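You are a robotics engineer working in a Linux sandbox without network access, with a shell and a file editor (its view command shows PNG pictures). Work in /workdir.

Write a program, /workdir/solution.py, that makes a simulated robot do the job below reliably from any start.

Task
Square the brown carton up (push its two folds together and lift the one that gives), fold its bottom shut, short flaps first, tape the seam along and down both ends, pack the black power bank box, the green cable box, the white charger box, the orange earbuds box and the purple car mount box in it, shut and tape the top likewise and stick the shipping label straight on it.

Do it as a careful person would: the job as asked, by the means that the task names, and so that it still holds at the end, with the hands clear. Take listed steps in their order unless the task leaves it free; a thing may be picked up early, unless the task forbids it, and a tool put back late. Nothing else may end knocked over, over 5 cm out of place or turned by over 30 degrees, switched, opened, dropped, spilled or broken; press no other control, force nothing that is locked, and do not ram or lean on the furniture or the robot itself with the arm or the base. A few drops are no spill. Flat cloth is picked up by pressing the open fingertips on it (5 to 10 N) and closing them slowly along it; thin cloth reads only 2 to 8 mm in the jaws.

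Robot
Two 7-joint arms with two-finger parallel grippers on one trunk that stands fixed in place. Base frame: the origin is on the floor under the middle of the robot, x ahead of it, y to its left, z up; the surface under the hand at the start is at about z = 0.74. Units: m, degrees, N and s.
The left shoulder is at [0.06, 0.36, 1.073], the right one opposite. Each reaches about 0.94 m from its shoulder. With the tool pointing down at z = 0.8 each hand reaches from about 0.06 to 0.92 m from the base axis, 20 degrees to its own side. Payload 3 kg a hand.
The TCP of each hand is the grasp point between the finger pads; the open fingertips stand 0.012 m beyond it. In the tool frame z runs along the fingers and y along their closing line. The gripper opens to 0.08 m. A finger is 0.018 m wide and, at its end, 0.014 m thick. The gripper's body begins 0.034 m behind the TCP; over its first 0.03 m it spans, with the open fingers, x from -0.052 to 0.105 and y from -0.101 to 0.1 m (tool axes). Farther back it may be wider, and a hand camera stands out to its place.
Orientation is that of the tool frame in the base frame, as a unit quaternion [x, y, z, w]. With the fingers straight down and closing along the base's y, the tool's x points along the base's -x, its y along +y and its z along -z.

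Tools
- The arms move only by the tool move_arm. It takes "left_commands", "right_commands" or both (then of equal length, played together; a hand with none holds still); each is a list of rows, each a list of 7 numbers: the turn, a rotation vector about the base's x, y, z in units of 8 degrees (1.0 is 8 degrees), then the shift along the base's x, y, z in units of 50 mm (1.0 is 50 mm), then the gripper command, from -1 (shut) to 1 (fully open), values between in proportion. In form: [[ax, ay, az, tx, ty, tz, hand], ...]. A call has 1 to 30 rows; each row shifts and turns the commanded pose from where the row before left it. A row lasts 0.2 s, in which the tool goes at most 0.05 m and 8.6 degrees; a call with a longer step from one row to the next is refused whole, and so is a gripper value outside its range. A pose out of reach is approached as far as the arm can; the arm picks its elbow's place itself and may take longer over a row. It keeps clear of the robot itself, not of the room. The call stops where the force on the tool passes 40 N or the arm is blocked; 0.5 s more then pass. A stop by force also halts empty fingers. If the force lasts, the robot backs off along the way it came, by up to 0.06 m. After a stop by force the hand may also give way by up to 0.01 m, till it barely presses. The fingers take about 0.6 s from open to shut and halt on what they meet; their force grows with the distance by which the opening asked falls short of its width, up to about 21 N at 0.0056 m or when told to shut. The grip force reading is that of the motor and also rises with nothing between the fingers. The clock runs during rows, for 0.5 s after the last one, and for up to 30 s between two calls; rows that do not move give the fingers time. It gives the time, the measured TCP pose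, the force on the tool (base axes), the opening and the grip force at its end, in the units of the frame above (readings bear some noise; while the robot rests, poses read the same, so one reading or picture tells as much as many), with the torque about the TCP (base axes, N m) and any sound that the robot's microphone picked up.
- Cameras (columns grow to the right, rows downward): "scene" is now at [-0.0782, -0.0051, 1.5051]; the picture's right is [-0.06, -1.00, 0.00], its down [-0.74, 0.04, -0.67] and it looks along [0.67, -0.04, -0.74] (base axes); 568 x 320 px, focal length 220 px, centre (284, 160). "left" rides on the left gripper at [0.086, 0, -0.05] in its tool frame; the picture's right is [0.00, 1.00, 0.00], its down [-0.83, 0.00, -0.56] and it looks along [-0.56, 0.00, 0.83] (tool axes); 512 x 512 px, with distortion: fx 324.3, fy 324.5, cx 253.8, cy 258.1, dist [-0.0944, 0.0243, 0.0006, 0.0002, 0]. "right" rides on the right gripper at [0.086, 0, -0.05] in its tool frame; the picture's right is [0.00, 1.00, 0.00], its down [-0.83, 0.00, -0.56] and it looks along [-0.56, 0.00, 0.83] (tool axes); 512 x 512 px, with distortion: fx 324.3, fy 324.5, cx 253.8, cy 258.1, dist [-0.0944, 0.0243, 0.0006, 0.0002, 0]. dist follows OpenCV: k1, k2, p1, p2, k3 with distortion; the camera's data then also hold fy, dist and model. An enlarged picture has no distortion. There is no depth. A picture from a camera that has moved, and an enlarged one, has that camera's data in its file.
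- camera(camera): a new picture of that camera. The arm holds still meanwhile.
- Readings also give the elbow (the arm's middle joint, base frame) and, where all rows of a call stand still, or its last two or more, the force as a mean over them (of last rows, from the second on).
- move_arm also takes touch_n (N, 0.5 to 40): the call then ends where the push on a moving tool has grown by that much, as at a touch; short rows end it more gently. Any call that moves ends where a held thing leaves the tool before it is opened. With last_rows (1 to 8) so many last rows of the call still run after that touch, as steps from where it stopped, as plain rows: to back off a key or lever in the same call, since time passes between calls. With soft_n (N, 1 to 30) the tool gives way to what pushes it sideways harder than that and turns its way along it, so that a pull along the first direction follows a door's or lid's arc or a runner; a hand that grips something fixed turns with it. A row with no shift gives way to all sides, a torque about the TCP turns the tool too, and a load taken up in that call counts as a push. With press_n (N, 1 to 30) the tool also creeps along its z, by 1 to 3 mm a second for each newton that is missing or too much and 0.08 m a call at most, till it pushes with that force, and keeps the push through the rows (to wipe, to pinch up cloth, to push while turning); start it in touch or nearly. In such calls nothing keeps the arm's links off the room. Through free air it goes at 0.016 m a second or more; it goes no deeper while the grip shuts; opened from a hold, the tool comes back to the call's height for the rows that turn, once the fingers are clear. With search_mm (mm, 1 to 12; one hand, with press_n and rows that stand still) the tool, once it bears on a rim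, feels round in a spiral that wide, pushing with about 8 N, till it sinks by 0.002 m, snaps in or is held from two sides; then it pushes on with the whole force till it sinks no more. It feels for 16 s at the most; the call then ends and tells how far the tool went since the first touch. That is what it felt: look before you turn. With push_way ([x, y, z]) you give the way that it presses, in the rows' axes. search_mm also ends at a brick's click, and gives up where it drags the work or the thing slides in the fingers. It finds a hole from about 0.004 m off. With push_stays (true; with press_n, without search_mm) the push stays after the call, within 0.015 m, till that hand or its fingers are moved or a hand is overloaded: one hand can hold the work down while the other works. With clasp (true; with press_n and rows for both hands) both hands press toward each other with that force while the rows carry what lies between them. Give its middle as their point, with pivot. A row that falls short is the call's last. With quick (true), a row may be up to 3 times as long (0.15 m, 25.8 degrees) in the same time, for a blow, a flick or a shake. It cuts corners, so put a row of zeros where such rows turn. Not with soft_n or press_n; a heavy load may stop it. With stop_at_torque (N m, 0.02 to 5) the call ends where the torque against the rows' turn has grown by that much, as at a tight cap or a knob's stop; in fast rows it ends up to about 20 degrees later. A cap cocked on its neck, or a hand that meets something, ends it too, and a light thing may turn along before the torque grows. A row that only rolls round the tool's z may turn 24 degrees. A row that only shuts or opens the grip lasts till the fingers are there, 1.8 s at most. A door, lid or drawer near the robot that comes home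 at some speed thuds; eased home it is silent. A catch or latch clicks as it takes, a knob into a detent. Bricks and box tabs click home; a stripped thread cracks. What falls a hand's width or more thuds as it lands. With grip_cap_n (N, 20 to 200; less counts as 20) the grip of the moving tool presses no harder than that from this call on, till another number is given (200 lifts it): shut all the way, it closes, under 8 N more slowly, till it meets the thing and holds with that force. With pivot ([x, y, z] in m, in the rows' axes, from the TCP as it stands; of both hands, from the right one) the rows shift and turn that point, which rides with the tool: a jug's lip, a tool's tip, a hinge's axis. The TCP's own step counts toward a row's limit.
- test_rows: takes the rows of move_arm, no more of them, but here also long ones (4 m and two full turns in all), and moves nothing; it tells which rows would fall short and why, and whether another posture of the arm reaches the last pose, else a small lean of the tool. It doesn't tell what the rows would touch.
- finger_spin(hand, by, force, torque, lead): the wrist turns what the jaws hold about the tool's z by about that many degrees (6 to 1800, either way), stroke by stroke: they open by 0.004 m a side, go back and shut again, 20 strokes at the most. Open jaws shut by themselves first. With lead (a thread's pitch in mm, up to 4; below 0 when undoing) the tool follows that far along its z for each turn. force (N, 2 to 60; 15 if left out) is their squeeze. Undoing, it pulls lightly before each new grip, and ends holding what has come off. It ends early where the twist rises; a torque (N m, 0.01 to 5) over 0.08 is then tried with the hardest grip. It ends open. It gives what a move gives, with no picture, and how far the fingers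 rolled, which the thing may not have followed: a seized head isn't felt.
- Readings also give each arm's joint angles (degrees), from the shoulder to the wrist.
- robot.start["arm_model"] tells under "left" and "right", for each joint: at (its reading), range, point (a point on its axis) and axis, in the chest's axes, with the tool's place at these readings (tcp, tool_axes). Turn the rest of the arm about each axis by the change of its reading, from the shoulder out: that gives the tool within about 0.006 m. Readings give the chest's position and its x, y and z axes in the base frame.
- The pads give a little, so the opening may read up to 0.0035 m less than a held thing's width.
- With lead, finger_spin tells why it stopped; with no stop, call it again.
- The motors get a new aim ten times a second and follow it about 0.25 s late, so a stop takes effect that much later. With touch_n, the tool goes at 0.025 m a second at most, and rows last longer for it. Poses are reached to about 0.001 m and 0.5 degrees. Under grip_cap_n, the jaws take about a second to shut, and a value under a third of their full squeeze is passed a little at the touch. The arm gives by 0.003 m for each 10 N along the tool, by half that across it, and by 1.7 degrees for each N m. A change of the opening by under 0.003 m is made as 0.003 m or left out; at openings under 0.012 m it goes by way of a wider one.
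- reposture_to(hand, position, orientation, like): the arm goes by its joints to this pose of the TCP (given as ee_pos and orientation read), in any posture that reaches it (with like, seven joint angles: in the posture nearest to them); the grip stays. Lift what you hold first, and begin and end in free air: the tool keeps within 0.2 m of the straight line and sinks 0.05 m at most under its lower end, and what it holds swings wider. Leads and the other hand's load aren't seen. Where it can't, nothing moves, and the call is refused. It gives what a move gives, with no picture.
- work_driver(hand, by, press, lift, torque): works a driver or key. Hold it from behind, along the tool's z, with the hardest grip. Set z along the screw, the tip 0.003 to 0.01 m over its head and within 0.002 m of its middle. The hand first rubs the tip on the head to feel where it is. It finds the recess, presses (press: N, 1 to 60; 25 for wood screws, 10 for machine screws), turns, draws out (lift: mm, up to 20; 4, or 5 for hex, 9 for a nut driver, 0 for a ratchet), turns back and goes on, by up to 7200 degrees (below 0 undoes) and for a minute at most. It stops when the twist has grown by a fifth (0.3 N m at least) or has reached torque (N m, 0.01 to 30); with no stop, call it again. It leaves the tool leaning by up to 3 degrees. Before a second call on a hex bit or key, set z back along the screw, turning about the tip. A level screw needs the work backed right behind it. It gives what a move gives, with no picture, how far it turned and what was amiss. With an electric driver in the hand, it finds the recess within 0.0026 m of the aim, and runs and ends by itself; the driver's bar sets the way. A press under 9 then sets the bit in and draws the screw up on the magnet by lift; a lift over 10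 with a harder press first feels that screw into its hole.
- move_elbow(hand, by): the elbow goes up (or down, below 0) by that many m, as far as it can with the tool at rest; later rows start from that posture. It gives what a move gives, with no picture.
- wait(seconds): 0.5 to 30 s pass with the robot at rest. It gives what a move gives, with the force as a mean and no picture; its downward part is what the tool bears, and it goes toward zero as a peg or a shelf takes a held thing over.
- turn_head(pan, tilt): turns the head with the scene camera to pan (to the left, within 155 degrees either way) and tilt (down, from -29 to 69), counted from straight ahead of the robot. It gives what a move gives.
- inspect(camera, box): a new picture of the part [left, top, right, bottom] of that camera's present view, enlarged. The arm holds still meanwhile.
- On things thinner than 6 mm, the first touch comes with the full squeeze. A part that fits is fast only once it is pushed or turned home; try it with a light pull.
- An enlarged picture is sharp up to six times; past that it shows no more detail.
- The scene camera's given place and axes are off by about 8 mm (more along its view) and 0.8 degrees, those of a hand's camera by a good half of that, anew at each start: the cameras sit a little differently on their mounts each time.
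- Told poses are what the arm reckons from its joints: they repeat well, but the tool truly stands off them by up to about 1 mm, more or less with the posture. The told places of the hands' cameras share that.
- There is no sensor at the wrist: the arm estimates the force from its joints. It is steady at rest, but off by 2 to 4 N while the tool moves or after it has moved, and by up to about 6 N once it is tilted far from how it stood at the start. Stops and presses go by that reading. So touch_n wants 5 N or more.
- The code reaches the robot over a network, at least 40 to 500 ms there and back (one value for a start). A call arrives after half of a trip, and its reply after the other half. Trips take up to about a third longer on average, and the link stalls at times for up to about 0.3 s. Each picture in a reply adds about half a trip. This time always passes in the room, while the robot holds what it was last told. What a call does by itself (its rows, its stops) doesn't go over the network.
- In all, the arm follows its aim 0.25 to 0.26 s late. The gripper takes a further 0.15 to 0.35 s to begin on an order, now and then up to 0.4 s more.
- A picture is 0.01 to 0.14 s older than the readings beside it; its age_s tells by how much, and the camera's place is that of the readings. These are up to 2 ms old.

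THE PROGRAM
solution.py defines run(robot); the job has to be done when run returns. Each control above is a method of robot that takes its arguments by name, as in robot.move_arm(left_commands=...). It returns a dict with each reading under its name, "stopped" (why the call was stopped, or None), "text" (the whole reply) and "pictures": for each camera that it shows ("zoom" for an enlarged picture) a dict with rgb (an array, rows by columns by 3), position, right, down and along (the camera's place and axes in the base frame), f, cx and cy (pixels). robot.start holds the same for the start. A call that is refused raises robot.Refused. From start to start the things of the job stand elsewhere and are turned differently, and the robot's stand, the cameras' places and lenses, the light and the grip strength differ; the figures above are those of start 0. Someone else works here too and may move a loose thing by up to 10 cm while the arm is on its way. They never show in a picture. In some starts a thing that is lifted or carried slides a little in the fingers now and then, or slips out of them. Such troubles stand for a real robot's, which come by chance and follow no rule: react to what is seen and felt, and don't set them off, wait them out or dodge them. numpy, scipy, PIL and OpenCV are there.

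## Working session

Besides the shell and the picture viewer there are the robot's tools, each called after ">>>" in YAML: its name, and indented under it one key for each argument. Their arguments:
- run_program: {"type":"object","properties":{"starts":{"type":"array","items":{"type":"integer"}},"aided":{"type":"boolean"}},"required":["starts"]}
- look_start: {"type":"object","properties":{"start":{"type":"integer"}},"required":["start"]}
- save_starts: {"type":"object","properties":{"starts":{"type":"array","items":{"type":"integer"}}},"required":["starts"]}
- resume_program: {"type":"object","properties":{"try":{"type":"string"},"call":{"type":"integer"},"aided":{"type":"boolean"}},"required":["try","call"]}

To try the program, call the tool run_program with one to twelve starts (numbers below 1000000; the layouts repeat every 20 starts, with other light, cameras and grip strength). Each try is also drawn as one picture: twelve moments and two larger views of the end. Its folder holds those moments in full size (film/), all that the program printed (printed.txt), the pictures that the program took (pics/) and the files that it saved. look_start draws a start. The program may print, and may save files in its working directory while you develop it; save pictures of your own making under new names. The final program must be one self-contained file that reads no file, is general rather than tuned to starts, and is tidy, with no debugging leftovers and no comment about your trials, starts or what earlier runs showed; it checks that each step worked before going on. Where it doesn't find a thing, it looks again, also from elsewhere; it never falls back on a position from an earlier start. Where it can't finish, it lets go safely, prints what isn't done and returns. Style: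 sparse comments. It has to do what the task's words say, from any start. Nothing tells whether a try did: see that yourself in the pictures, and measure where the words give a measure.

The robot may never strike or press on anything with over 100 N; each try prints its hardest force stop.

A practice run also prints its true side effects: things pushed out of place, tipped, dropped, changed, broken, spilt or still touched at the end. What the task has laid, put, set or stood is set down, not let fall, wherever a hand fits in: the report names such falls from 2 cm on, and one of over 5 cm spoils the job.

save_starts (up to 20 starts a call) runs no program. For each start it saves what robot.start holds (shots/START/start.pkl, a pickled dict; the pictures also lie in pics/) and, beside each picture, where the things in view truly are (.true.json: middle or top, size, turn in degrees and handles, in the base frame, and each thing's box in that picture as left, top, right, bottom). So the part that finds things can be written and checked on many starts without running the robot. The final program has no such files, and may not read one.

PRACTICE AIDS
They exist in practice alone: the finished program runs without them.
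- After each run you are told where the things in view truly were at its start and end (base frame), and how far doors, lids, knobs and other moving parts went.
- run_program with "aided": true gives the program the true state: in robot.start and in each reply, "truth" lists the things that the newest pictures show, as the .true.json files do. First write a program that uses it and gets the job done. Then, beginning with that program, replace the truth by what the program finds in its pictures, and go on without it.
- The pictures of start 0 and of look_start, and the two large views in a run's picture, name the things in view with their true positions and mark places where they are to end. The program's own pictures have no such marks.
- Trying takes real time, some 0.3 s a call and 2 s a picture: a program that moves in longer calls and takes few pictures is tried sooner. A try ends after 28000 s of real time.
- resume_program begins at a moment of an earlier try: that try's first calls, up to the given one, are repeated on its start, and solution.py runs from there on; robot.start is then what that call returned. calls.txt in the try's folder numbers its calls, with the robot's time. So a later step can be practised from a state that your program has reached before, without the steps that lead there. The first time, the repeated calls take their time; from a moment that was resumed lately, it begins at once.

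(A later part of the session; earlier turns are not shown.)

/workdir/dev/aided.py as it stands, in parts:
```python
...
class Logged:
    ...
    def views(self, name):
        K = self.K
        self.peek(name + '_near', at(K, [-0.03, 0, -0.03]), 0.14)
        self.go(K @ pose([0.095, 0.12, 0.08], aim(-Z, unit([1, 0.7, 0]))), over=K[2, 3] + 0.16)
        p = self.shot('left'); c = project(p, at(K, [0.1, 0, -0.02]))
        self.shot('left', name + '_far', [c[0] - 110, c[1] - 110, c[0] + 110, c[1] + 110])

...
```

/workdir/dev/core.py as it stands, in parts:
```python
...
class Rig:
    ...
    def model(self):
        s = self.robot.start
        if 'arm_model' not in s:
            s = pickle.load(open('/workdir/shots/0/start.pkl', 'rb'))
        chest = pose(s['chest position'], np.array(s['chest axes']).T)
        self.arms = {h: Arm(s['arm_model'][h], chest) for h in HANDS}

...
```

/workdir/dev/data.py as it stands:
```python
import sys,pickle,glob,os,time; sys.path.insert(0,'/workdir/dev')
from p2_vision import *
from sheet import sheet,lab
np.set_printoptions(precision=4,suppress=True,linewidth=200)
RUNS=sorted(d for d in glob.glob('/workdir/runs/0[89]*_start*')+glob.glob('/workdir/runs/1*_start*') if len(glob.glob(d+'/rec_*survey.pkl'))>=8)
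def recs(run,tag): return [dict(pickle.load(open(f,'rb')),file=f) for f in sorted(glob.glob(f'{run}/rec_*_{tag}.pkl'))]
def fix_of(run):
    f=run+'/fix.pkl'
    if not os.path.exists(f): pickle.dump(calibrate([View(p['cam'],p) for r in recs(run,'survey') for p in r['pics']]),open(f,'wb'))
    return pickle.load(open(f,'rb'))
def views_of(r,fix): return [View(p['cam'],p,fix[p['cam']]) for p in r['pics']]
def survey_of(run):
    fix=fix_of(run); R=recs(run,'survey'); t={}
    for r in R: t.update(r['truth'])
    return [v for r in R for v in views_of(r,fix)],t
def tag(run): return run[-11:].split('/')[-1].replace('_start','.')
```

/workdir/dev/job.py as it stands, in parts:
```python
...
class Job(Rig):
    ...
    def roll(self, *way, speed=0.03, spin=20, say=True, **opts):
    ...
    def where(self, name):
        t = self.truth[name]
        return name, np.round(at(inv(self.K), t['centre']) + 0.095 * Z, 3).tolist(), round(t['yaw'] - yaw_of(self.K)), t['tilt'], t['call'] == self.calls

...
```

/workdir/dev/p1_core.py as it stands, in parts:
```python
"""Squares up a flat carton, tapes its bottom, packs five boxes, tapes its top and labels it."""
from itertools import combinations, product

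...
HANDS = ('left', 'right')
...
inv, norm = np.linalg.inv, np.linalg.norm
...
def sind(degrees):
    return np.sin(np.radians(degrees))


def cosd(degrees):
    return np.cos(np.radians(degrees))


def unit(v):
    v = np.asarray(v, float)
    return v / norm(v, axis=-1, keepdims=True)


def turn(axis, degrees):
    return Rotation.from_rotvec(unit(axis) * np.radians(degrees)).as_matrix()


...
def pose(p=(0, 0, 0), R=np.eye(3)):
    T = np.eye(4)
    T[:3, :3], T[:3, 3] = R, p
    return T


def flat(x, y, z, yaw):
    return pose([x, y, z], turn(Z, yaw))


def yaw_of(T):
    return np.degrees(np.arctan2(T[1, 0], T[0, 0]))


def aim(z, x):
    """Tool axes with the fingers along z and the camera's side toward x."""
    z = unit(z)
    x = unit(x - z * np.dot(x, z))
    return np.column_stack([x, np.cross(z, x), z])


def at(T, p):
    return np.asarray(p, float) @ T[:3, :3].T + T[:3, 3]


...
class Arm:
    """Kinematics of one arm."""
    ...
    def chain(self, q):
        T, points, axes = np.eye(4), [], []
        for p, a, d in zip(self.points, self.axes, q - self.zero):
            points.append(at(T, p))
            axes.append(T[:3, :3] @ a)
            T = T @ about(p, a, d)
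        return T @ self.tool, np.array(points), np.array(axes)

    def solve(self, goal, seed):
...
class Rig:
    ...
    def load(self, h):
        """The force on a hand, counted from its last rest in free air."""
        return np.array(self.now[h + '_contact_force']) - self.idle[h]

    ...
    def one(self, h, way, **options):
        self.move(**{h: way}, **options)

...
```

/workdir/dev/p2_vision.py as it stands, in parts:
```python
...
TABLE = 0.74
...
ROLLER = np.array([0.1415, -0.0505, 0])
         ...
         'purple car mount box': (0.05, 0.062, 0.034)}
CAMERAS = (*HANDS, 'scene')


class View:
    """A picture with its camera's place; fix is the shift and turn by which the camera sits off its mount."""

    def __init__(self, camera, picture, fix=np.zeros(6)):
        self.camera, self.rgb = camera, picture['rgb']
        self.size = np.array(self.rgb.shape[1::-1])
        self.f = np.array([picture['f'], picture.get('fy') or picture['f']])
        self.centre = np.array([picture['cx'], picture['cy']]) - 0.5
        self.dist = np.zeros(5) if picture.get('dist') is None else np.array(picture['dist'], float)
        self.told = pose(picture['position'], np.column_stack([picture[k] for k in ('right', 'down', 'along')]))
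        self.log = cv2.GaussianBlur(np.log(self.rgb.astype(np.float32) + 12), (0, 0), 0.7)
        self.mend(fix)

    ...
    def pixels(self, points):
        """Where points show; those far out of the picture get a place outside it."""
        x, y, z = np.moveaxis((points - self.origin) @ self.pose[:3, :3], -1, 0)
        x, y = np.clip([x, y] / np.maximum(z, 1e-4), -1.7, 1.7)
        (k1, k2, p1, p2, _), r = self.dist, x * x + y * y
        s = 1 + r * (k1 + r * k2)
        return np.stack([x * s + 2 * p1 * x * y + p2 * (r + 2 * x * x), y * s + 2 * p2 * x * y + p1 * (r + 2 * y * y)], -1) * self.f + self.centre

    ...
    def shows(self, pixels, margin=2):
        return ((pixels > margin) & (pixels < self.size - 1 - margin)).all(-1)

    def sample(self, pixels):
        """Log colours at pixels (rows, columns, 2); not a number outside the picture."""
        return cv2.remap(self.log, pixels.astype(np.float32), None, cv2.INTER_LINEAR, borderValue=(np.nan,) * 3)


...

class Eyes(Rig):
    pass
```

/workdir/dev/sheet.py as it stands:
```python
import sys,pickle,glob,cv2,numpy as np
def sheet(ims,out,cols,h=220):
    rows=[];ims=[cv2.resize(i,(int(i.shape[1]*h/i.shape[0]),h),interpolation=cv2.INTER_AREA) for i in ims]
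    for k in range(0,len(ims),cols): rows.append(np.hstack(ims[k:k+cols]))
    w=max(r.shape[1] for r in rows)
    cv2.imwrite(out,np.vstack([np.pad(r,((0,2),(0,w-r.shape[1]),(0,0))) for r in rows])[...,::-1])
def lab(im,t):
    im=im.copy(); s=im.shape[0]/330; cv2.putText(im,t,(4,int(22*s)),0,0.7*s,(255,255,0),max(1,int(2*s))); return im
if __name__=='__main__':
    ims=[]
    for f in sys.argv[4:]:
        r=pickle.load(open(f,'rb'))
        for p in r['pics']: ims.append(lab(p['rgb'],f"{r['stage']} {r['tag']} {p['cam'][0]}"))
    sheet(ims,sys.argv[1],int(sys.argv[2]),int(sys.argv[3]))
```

View /workdir/tmp/m.png

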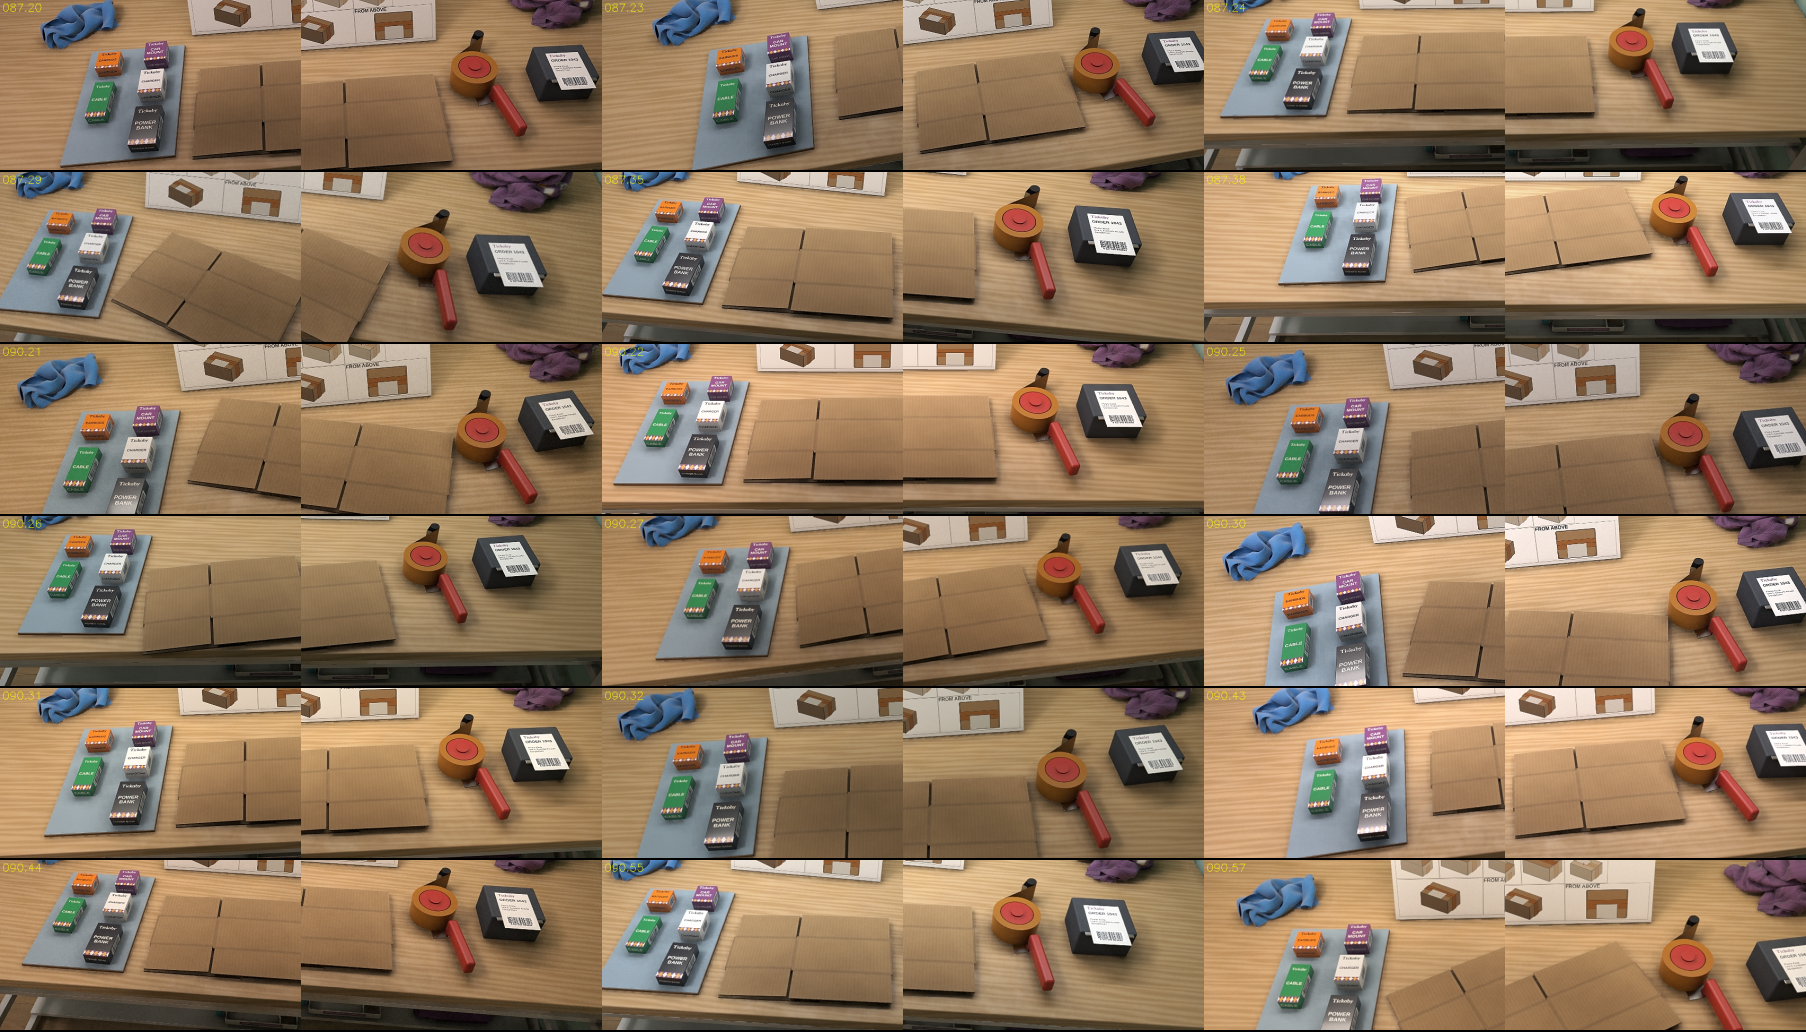

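View /workdir/tmp/m2.png

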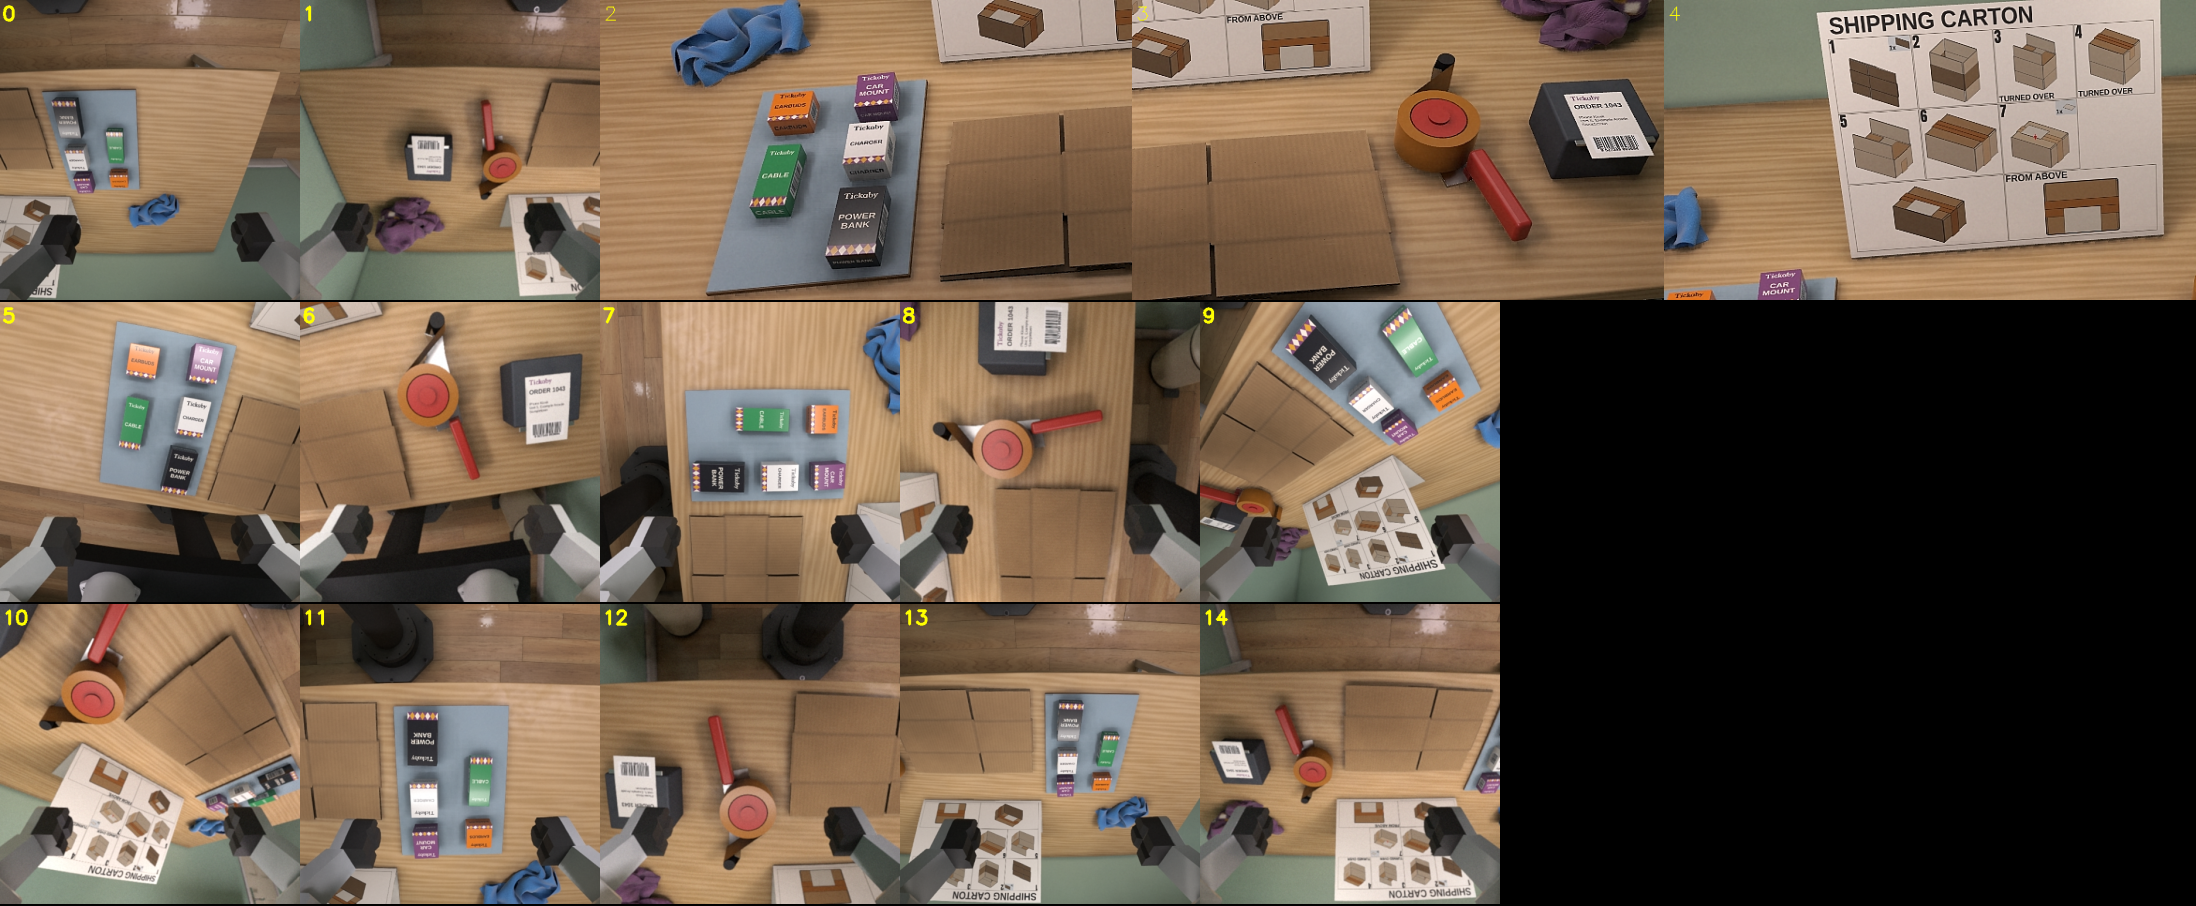

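```bash
cd /workdir; cat > tmp/a.py <<'E'
import sys; sys.path.insert(0,'/workdir/dev')
from data import *
from PIL import Image, ImageDraw
def ortho(v,T,ur,vr,res,grid=0.01):
    u=np.arange(*ur,res); w=np.arange(vr[1],vr[0],-res); U,W=np.meshgrid(u,w)
    q=v.pixels(at(T,np.dstack([U,W,0*U]))).astype(np.float32)
    im=Image.fromarray(cv2.remap(v.rgb,q,None,cv2.INTER_CUBIC)); d=ImageDraw.Draw(im,'RGBA')
    for k in range(int(np.ceil(ur[0]/grid)),int(ur[1]/grid)+1):
        x=(k*grid-ur[0])/res; d.line([x,0,x,im.height],fill=(0,255,255,90 if k%5==0 else 25))
        if k%2==0: d.text((x+1,0),str(int(round(k*grid*1000))),fill=(255,255,0))
    for k in range(int(np.ceil(vr[0]/grid)),int(vr[1]/grid)+1):
        y=(vr[1]-k*grid)/res; d.line([0,y,im.width,y],fill=(0,255,255,90 if k%5==0 else 25))
        if k%2==0: d.text((0,y),str(int(round(k*grid*1000))),fill=(255,255,0))
    return np.array(im)
if __name__=='__main__':
    run='/workdir/runs/090_start22'; fix=fix_of(run); r=recs(run,'blank')[-1]; t=r['truth']['brown carton']; V=views_of(r,fix)
    C=flat(*t['centre'][:2],.7515,t['yaw']+90)@pose(R=turn(Z,90))
    ims=[ortho(V[2],C,(-.28,.13),(-.14,.14),.0004)]
    V,t=survey_of(run); t=t['red tape gun']; G=flat(*t['centre'],t['yaw']); print(t)
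    ims+=[ortho(V[6],G@pose([0,0,.026]),(-.18,.18),(-.1,.1),.0004)]
    ims+=[ortho(V[8],G@pose([0,0,.016]),(-.18,.18),(-.1,.1),.0004),ortho(V[6],G@pose([0,0,-.026]),(-.18,.18),(-.1,.1),.0004)]
    sheet(ims,'tmp/m.png',2,520)
E
cp tmp/a.py dev/orth.py; python3 tmp/a.py
```

```text
{'name': 'red tape gun', 'centre': [0.63, -0.235, 0.769], 'size': [0.307, 0.125, 0.058], 'yaw': 10.0, 'tilt': 0, 'foot_top_z': [0.74, 0.798], 'handles': [[0.541, -0.268, 0.769]], 'call': 18}
```

View /workdir/tmp/m.png

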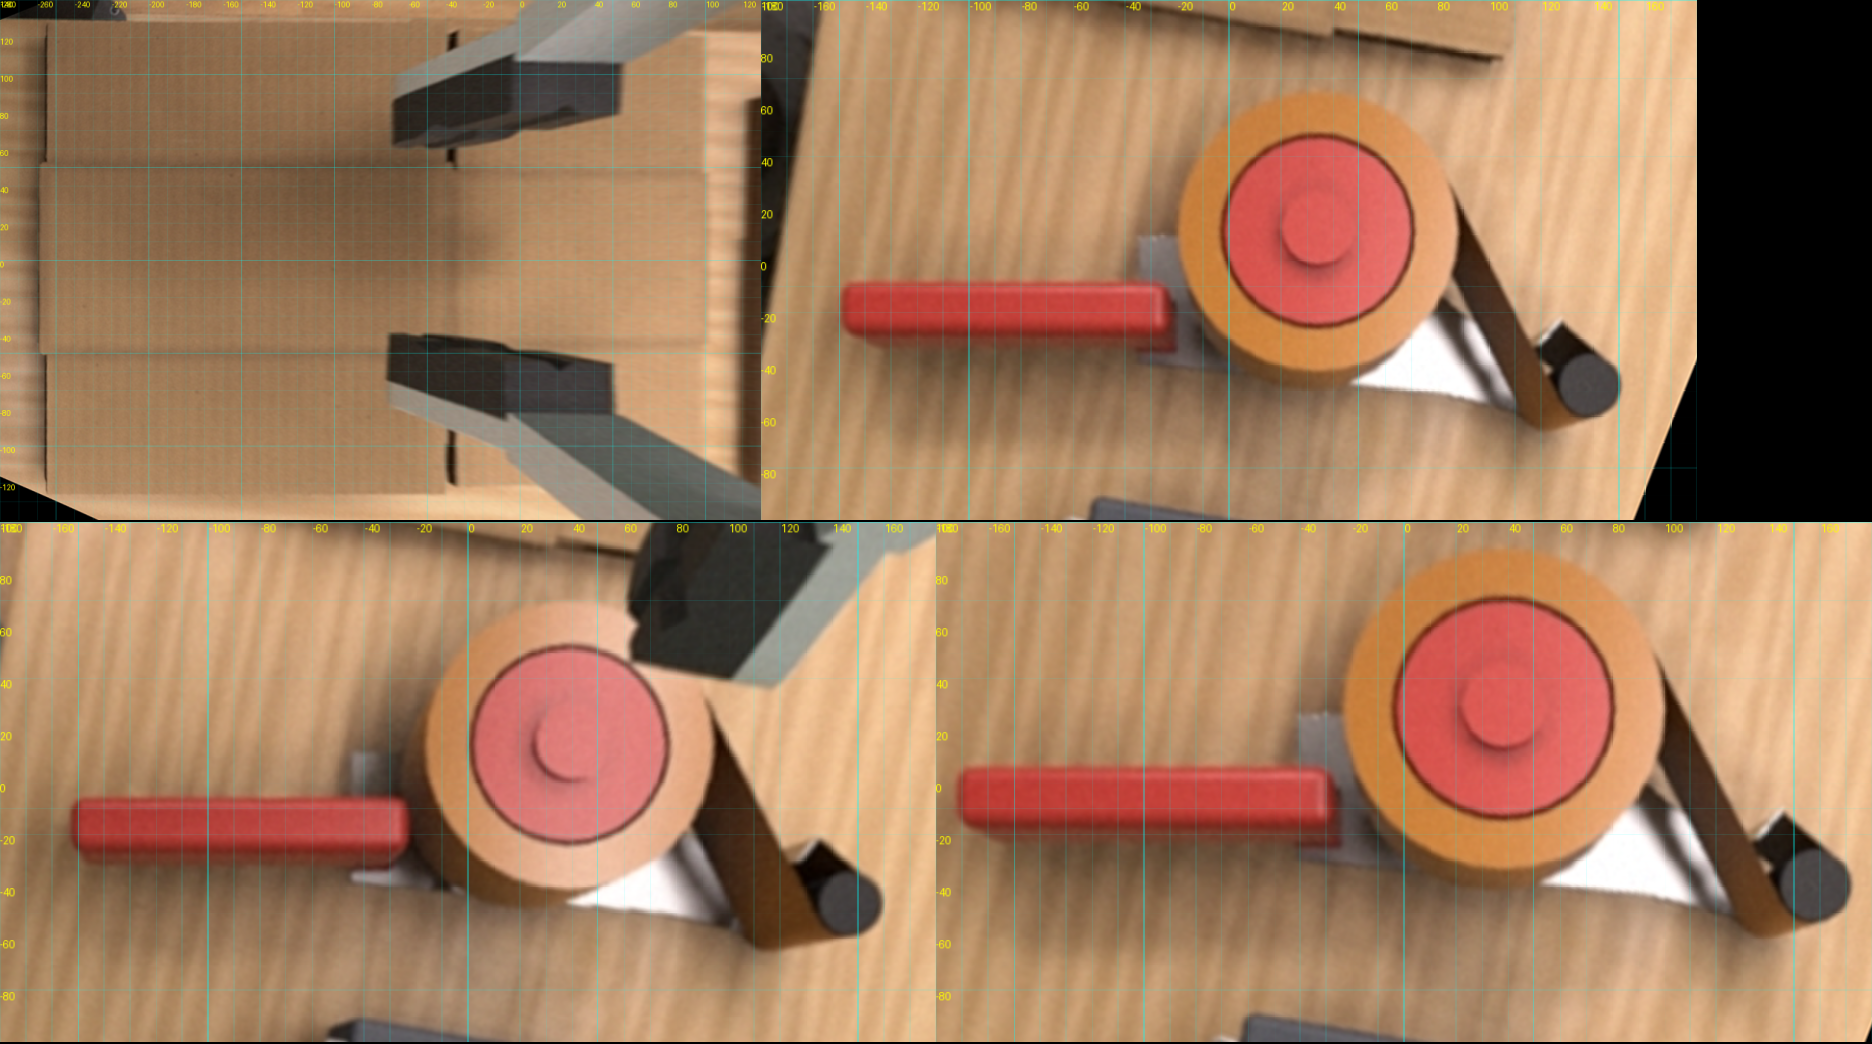

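```bash
cd /workdir; python3 - <<'E'
s=open('dev/p2_vision.py').read()
s=s[:s.index('class Eyes')]
s+='''# ---- models: lists of prisms, each a pose and a shape (half sizes; a round one has no width)

def block(T, x, y, z):
    low, high = np.array([x, y, z], float).T
    return T @ pose((low + high) / 2), tuple((high - low) / 2)


def disc(T, x, y, radius, z):
    return T @ pose([x, y, np.mean(z)]), (radius, 0, np.ptp(z) / 2)


@lru_cache(maxsize=500)
def outline(shape):
    """A prism's edges in short pieces, and the normals and offsets of its faces."""
    a, b, h = shape
    if b:
        corners = np.array([[a, b], [-a, b], [-a, -b], [a, -b]])
    else:
        corners = a * np.column_stack([f(np.linspace(0, 360, 16 if a > 0.02 else 8, endpoint=False)) for f in (cosd, sind)])
    after = np.roll(corners, -1, 0)
    lines = [((*p, z), (*q, z)) for p, q in zip(corners, after) for z in {h, -h}]
    lines += [((*p, -h), (*p, h)) for p in corners if b]
    pieces = []
    for p, q in np.array(lines):
        if norm(q - p) > 0.007:
            marks = np.linspace(p, q, int(norm(q - p) / 0.025) + 2)
            pieces += zip(marks, marks[1:])
    normals = np.cross(unit(np.c_[after - corners, np.zeros(len(corners))]), Z)
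    return np.array(pieces), np.vstack([normals, Z, -Z]), np.r_[np.sum(normals[:, :2] * corners, 1), h, h]


def pieces_of(solids):
    return np.concatenate([at(T, outline(shape)[0]) for T, shape in solids])


def hidden(origin, points, solids):
    covered, reach = np.zeros(len(points), bool), norm(points - origin, axis=1)
    for T, shape in solids:
        _, normals, offsets = outline(shape)
        normals = normals @ T[:3, :3].T
        rate = unit(origin - points) @ normals.T
        t = (offsets - (points - T[:3, 3]) @ normals.T) / np.where(rate == 0, 1e-9, rate)
        enter, leave = np.where(rate < 0, t, 0).max(1), np.where(rate < 0, np.inf, t).min(1)
        covered |= np.minimum(leave, reach) - np.maximum(enter, 0) > 0.001
    return covered


def panel(T, length, inset, upper, lower):
    """A wall of the carton with its flaps; T is at its upper rim, with x outward."""
    thick, wide = (-0.0018, 0.0018), (0.0025 - length / 2, length / 2 - 0.0025)
    return [block(T, thick, (-length / 2, length / 2), (inset - 0.101, -inset)),
            block(T @ pose(-inset * Z, turn(Y, -upper)), thick, wide, (0, 0.0755)),
            block(T @ pose((inset - 0.101) * Z, turn(Y, lower)), thick, wide, (-0.0755, 0))]


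def carton_model(K, shear, flaps, lower):
    """The flaps are the left, right, near and far one; lower is the fold of those underneath."""
    across = 0.0767 * np.array([-sind(shear), cosd(shear), 0])
    walls = ((across, 90, 0.2215, 0), (-across, -90, 0.2215, 0),
             (-0.1115 * X, 180 + shear, 0.151, 0.004), (0.1115 * X, shear, 0.151, 0.004))
    return [solid for (p, yaw, length, inset), flap in zip(walls, flaps)
            for solid in panel(K @ flat(*p, yaw), length, inset, flap, lower)]


def blank_model(C):
    walls = ((0, 0.0018, 0.2215, 0), (-0.186, 0.0042, 0.149, 0.004), (-0.149, 0.0108, 0.2215, 0), (0.036, 0.008, 0.149, 0.004))
    return [solid for y, z, length, inset in walls for solid in panel(C @ pose([0.0505, y, z], turn(Y, 90)), length, inset, 0, 0)]


def gun_model(G):
    return [block(G, (-0.153, -0.023), (-0.0275, -0.0055), (-0.016, 0.016)), disc(G, 0.036, 0.0095, 0.0535, (-0.023, 0.025)),
            disc(G, 0.036, 0.0095, 0.037, (0.025, 0.0255)), disc(G, *ROLLER[:2], 0.012, (-0.025, 0.026))]


def slab(T, size):
    """A block whose top has its middle at T."""
    return block(T, (-size[1] / 2, size[1] / 2), (-size[0] / 2, size[0] / 2), (-size[2], 0))


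def moved(T, p):
    return T @ flat(p[0], p[1], 0, p[2])


# ---- fitting

def edges_near(views, model, p, spans, reach, screens):
    """For each piece of edge in sight: the picture's contrast across it, and the pixels it shifts with each parameter."""
    solids = model(p)
    ends = pieces_of(solids)
    middles = np.array([ends.mean(1)] + [pieces_of(model(p + 0.01 * step)).mean(1) for step in np.diag(spans)])
    found = []
    for view in views:
        pixels = view.pixels(ends)
        along = pixels[:, 1] - pixels[:, 0]
        ok = view.shows(pixels).all(1) & (norm(along, axis=1) > 3.5)
        ok[ok] = ~hidden(view.origin, middles[0, ok], solids + view.screens + screens)
        if ok.any():
            normals, shifts = unit(along[ok]) @ [[0, 1], [-1, 0]], view.pixels(middles[:, ok])
            spots = view.pixels(np.linspace(*ends[ok].swapaxes(0, 1), 8, axis=1)[:, 1:-1])
            found.append((view, spots, normals, 100 * np.einsum('kni,ni->nk', shifts[1:] - shifts[0], normals)))
    if not found:
        return np.zeros((0, 3)), np.zeros((0, len(p)))
    slopes = np.concatenate([f[3] for f in found])
    radius = int(min(70, 5 + reach * np.percentile(norm(slopes, axis=1), 90)))
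    steps, contrast = np.arange(-radius - 1, radius + 2), []
    for view, spots, normals, _ in found:
        line = spots[:, :, None] + normals[:, None, None] * steps[:, None]
        colours = view.sample(line.reshape(len(line), -1, 2)).reshape(*line.shape[:3], 3).mean(1)
        contrast.append(np.nan_to_num(norm(colours[:, 2:] - colours[:, :-2], axis=-1)))
    return np.concatenate(contrast), slopes


def fit(views, model, guess, spans, screens=(), reaches=(1, 0.35, 0, 0)):
    """Moves a model's edges onto those in the views, within spans of the guess. Gives also the share that met one."""
    guess, spans = np.array(guess, float), np.array(spans, float)
    u, n, share = np.zeros(len(guess)), len(guess), 0
    for reach in reaches:
        contrast, slopes = edges_near(views, model, guess + u * spans, spans, reach, list(screens))
        if len(slopes) < 4:
            return guess, 0
        rows, t = np.arange(len(slopes)), np.arange(contrast.shape[1]) - contrast.shape[1] // 2
        before, after = np.roll(contrast, 1, 1), np.roll(contrast, -1, 1)
        peaks = contrast ** 2 / (contrast ** 2 + 0.1 ** 2) * ((contrast >= before) & (contrast > after))
        peaks[:, [0, -1]] = 0
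        step = np.zeros(n)
        if reach:
            # try a grid of poses, then each joint of the model by itself
            ramp = t / (2.5 + 0.3 * reach * norm(slopes, axis=1))[:, None]
            near = np.maximum(np.maximum.accumulate(peaks + ramp, 1) - ramp, np.maximum.accumulate((peaks - ramp)[:, ::-1], 1)[:, ::-1] + ramp)
            grid = np.array(list(product(np.linspace(-1, 1, 9), repeat=min(n, 3)))) @ np.eye(n)[:3]
            for moves in [grid] + [np.outer(np.linspace(-1, 1, 17), axis) for axis in np.eye(n)[3:]] + [0.25 * grid]:
                tries = step + reach * moves
                index = np.clip(np.rint(tries @ slopes.T).astype(int) - t[0], 0, len(t) - 1)
                step = tries[np.argmax(np.maximum(near[rows, index], 0).sum(1) - 0.5 * np.sum((u + tries) ** 2, 1))]
        else:
            exact = t + 0.5 * (after - before) / np.maximum(2 * contrast - before - after, 1e-6)
            for width in (3, 2, 1.5):
                pull = peaks * np.exp(-0.5 * ((exact - (slopes @ step)[:, None]) / width) ** 2)
                weight, goal = pull.max(1), exact[rows, pull.argmax(1)]
                step = np.linalg.solve(slopes.T * weight @ slopes + 4 * np.eye(n), slopes.T @ (weight * goal) - 4 * u)
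            share = weight.mean()
        u += step
    return guess + u * spans, share


class Plan:
    """The table top as seen from above, for things of one height: the median of all views."""
    CELL, CORNER, SHAPE = 0.0025, np.array([0.15, -0.75]), (600, 340)

    def __init__(self, views, z):
        self.z, layers = z, []
        grid = np.dstack([*np.meshgrid(*[np.arange(n // 4) * 4 + 1.5 for n in self.SHAPE[::-1]])]) * self.CELL + self.CORNER
        points = np.dstack([grid, np.full(grid.shape[:2], z)])
        for view in views:
            pixels = view.pixels(points).astype(np.float32)
            pixels[hidden(view.origin, points.reshape(-1, 3), view.screens).reshape(grid.shape[:2])] = np.nan
            layers.append(view.sample(np.nan_to_num(cv2.resize(pixels, self.SHAPE[::-1]), nan=-9)))
        layers = np.sort(layers, 0)
        count = np.sum(~np.isnan(layers), 0)[None]
        self.log = sum(np.take_along_axis(layers, k // 2, 0)[0] for k in (count - 1, count)) / 2

    def find(self, size, yaws, colour=None, keep=3):
        """The likeliest poses of a rectangle, by its edges and its colour."""
        (w, l), (rows, columns), found = np.rint(np.array(size[:2]) / self.CELL).astype(int), self.SHAPE, []
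        image = self.log if colour is None else np.dstack([self.log, np.nan_to_num(likeness(self.log, colour))])
        for yaw in yaws:
            R = turn(Z, yaw)[:2, :2]
            box = np.ceil(abs(R.T) @ [columns, rows]).astype(int)
            M = np.c_[R, np.array([columns, rows]) / 2 - R @ box / 2]
            turned = cv2.warpAffine(image, M, box, flags=cv2.INTER_LINEAR | cv2.WARP_INVERSE_MAP, borderValue=(np.nan,) * 3 + (0,))
            score = 0 if colour is None else 4 * cv2.blur(turned[..., 3], (l, w))
            for axis, along, apart_ in ((1, (1, w), l), (0, (l, 1), w)):
                rise = np.nan_to_num(np.roll(turned, 1, axis) - np.roll(turned, -1, axis))[..., :3]
                rise = cv2.transform(cv2.blur(rise, np.minimum(along, 9)) ** 2, np.ones((1, 3)))
                side = cv2.blur(cv2.dilate(rise / (rise + 0.1 ** 2), None), along)
                score = score + np.roll(side, apart_ // 2, axis) + np.roll(side, -(apart_ // 2), axis)
            _, best, _, spot = cv2.minMaxLoc(score)
            found.append((best, yaw, M @ [*spot, 1] * self.CELL + self.CORNER))
        return [flat(*xy, self.z, yaw) for _, yaw, xy in sorted(found, key=lambda f: -f[0])[:keep]]


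def likeness(log, colour):
    """How near log colours are to a colour, from 0 to 1."""
    (middle, spread), (r, g, b) = np.array(COLOURS[colour], np.float32), np.moveaxis(log, -1, 0)
    return np.exp(-0.5 * np.sum(((np.stack([g, r - g, b - g], -1) - middle) / spread) ** 2, -1))


class Eyes(Rig):
    pass
'''
s=s.replace('''CAMERAS = (*HANDS, 'scene')
''','''CAMERAS = (*HANDS, 'scene')
# log green, log red over green, log blue over green; and their spreads
COLOURS = {'black': ((4.2, 0.02, 0), (0.6, 0.1, 0.1)), 'green': ((4.9, -0.6, -0.36), (0.7, 0.3, 0.2)),
           'white': ((5.5, 0.02, -0.02), (0.25, 0.07, 0.07)), 'orange': ((4.9, 0.52, -0.95), (0.7, 0.18, 0.3)),
           'purple': ((4.6, 0.38, 0.3), (0.7, 0.2, 0.16)), 'red': ((4.4, 0.8, -0.06), (0.7, 0.25, 0.12)),
           'blue': ((5.1, -0.08, 0.06), (0.4, 0.06, 0.06)), 'tape': ((4.7, 0.42, -0.68), (0.9, 0.12, 0.17))}
''')
s=s.replace('''picture, fix=np.zeros(6)):
        self.camera, self.rgb = camera, picture['rgb']''','''picture, fix=np.zeros(6), screens=()):
        self.camera, self.rgb, self.screens = camera, picture['rgb'], list(screens)''')
s=s.replace('''class Eyes(Rig):
    pass
''','''def arm_model(arm, joints, T, gap):
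    """Rough shapes of an arm that may hide things."""
    points = arm.chain(joints)[1]
    limbs = [disc(pose(p, aim(q - p, [0.3, 0.5, 0.8])), 0, 0, 0.062, (-0.05, round(norm(q - p), 2) + 0.05))
             for p, q in ((points[1], points[3]), (points[3], points[5]))]
    fingers = [block(T @ pose(s * gap / 2 * Y, turn(Z, 90 - 90 * s)), (-0.011, 0.011), (0, wide), z)
               for s in SIDES for wide, z in ((0.017, (-0.012, 0.013)), (0.028, (-0.04, -0.012)))]
    return limbs + fingers + [block(T, (-0.033, 0.028), (-0.103, 0.103), (-0.11, -0.034)), disc(T, 0, 0, 0.055, (-0.3, -0.11))]


class Eyes(Rig):
    pass
''')
open('dev/p2_vision.py','w').write(s)
s=open('dev/p1_core.py').read()
s=s.replace("from itertools import combinations, product","from functools import lru_cache\nfrom itertools import combinations, product")
open('dev/p1_core.py','w').write(s)
s=open('dev/data.py').read()
s=s.replace("def views_of(r,fix): return [View(p['cam'],p,fix[p['cam']]) for p in r['pics']]","""_s0=pickle.load(open('/workdir/shots/0/start.pkl','rb'))
ARMS={h:Arm(_s0['arm_model'][h],pose(_s0['chest position'],np.array(_s0['chest axes']).T)) for h in HANDS}
def views_of(r,fix):
    scr=[s for h in HANDS for s in arm_model(ARMS[h],r['joints'][h],r['tcp'][h],r['gap'][h])]
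    return [View(p['cam'],p,fix[p['cam']],scr) for p in r['pics']]
def draw(v,solids,col=(0,255,0),im=None,up=2,screens=()):
    im=cv2.resize(v.rgb,None,fx=up,fy=up,interpolation=cv2.INTER_CUBIC) if im is None else im
    e=pieces_of(solids); ok=~hidden(v.origin,e.mean(1),solids+v.screens+list(screens)); px=v.pixels(e[ok])
    for a,b in px[v.shows(px,-50).all(1)]:
        a,b=a+.15*(b-a),b+.15*(a-b)
        cv2.line(im,tuple((((a+.5)*up-.5)*16).astype(int)),tuple((((b+.5)*up-.5)*16).astype(int)),col,1,cv2.LINE_AA,4)
    return im
def err(A,B):
    D=inv(B)@A; return np.r_[D[:2,3]*1000,yaw_of(D)].round(1)
def show(log): return np.clip(np.exp(np.nan_to_num(log))-12,0,255).astype(np.uint8)""")
open('dev/data.py','w').write(s)
E
cat > tmp/a.py <<'E'
import sys; sys.path.insert(0,'/workdir/dev')
from data import *
ims=[]
for run in RUNS[-3:]:
    V,t=survey_of(run); t0=time.time()
    P=Plan(V,.749); t1=time.time(); ims.append(show(P.log))
    c=P.find((.37,.253),range(-45,46,3)); t2=time.time()
    C=flat(*t['brown carton']['centre'][:2],TABLE,t['brown carton']['yaw']+90)
    print(t1-t0,t2-t1,[err(T@pose([0,.075,0]),C) for T in c])
    P=Plan(V,.778); ims.append(show(P.log))
sheet(ims,'tmp/m.png',6,600)
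E
python3 tmp/a.py
```

```text
0.6066989898681641 0.3524158000946045 [array([2.5, 2.5, 0. ]), array([-3.6,  2.9,  3. ]), array([ 1.3,  2.2, -3. ])]
0.5680747032165527 0.32286524772644043 [array([ 2.5,  0.5, -1. ]), array([-3.9,  2.9,  2. ]), array([ 1.6,  3.4, -4. ])]
0.5579984188079834 0.35057735443115234 [array([ 5. , -2.4, -1. ]), array([-1.3, -0.1,  2. ]), array([-5.4, -1.6,  5. ])]
```

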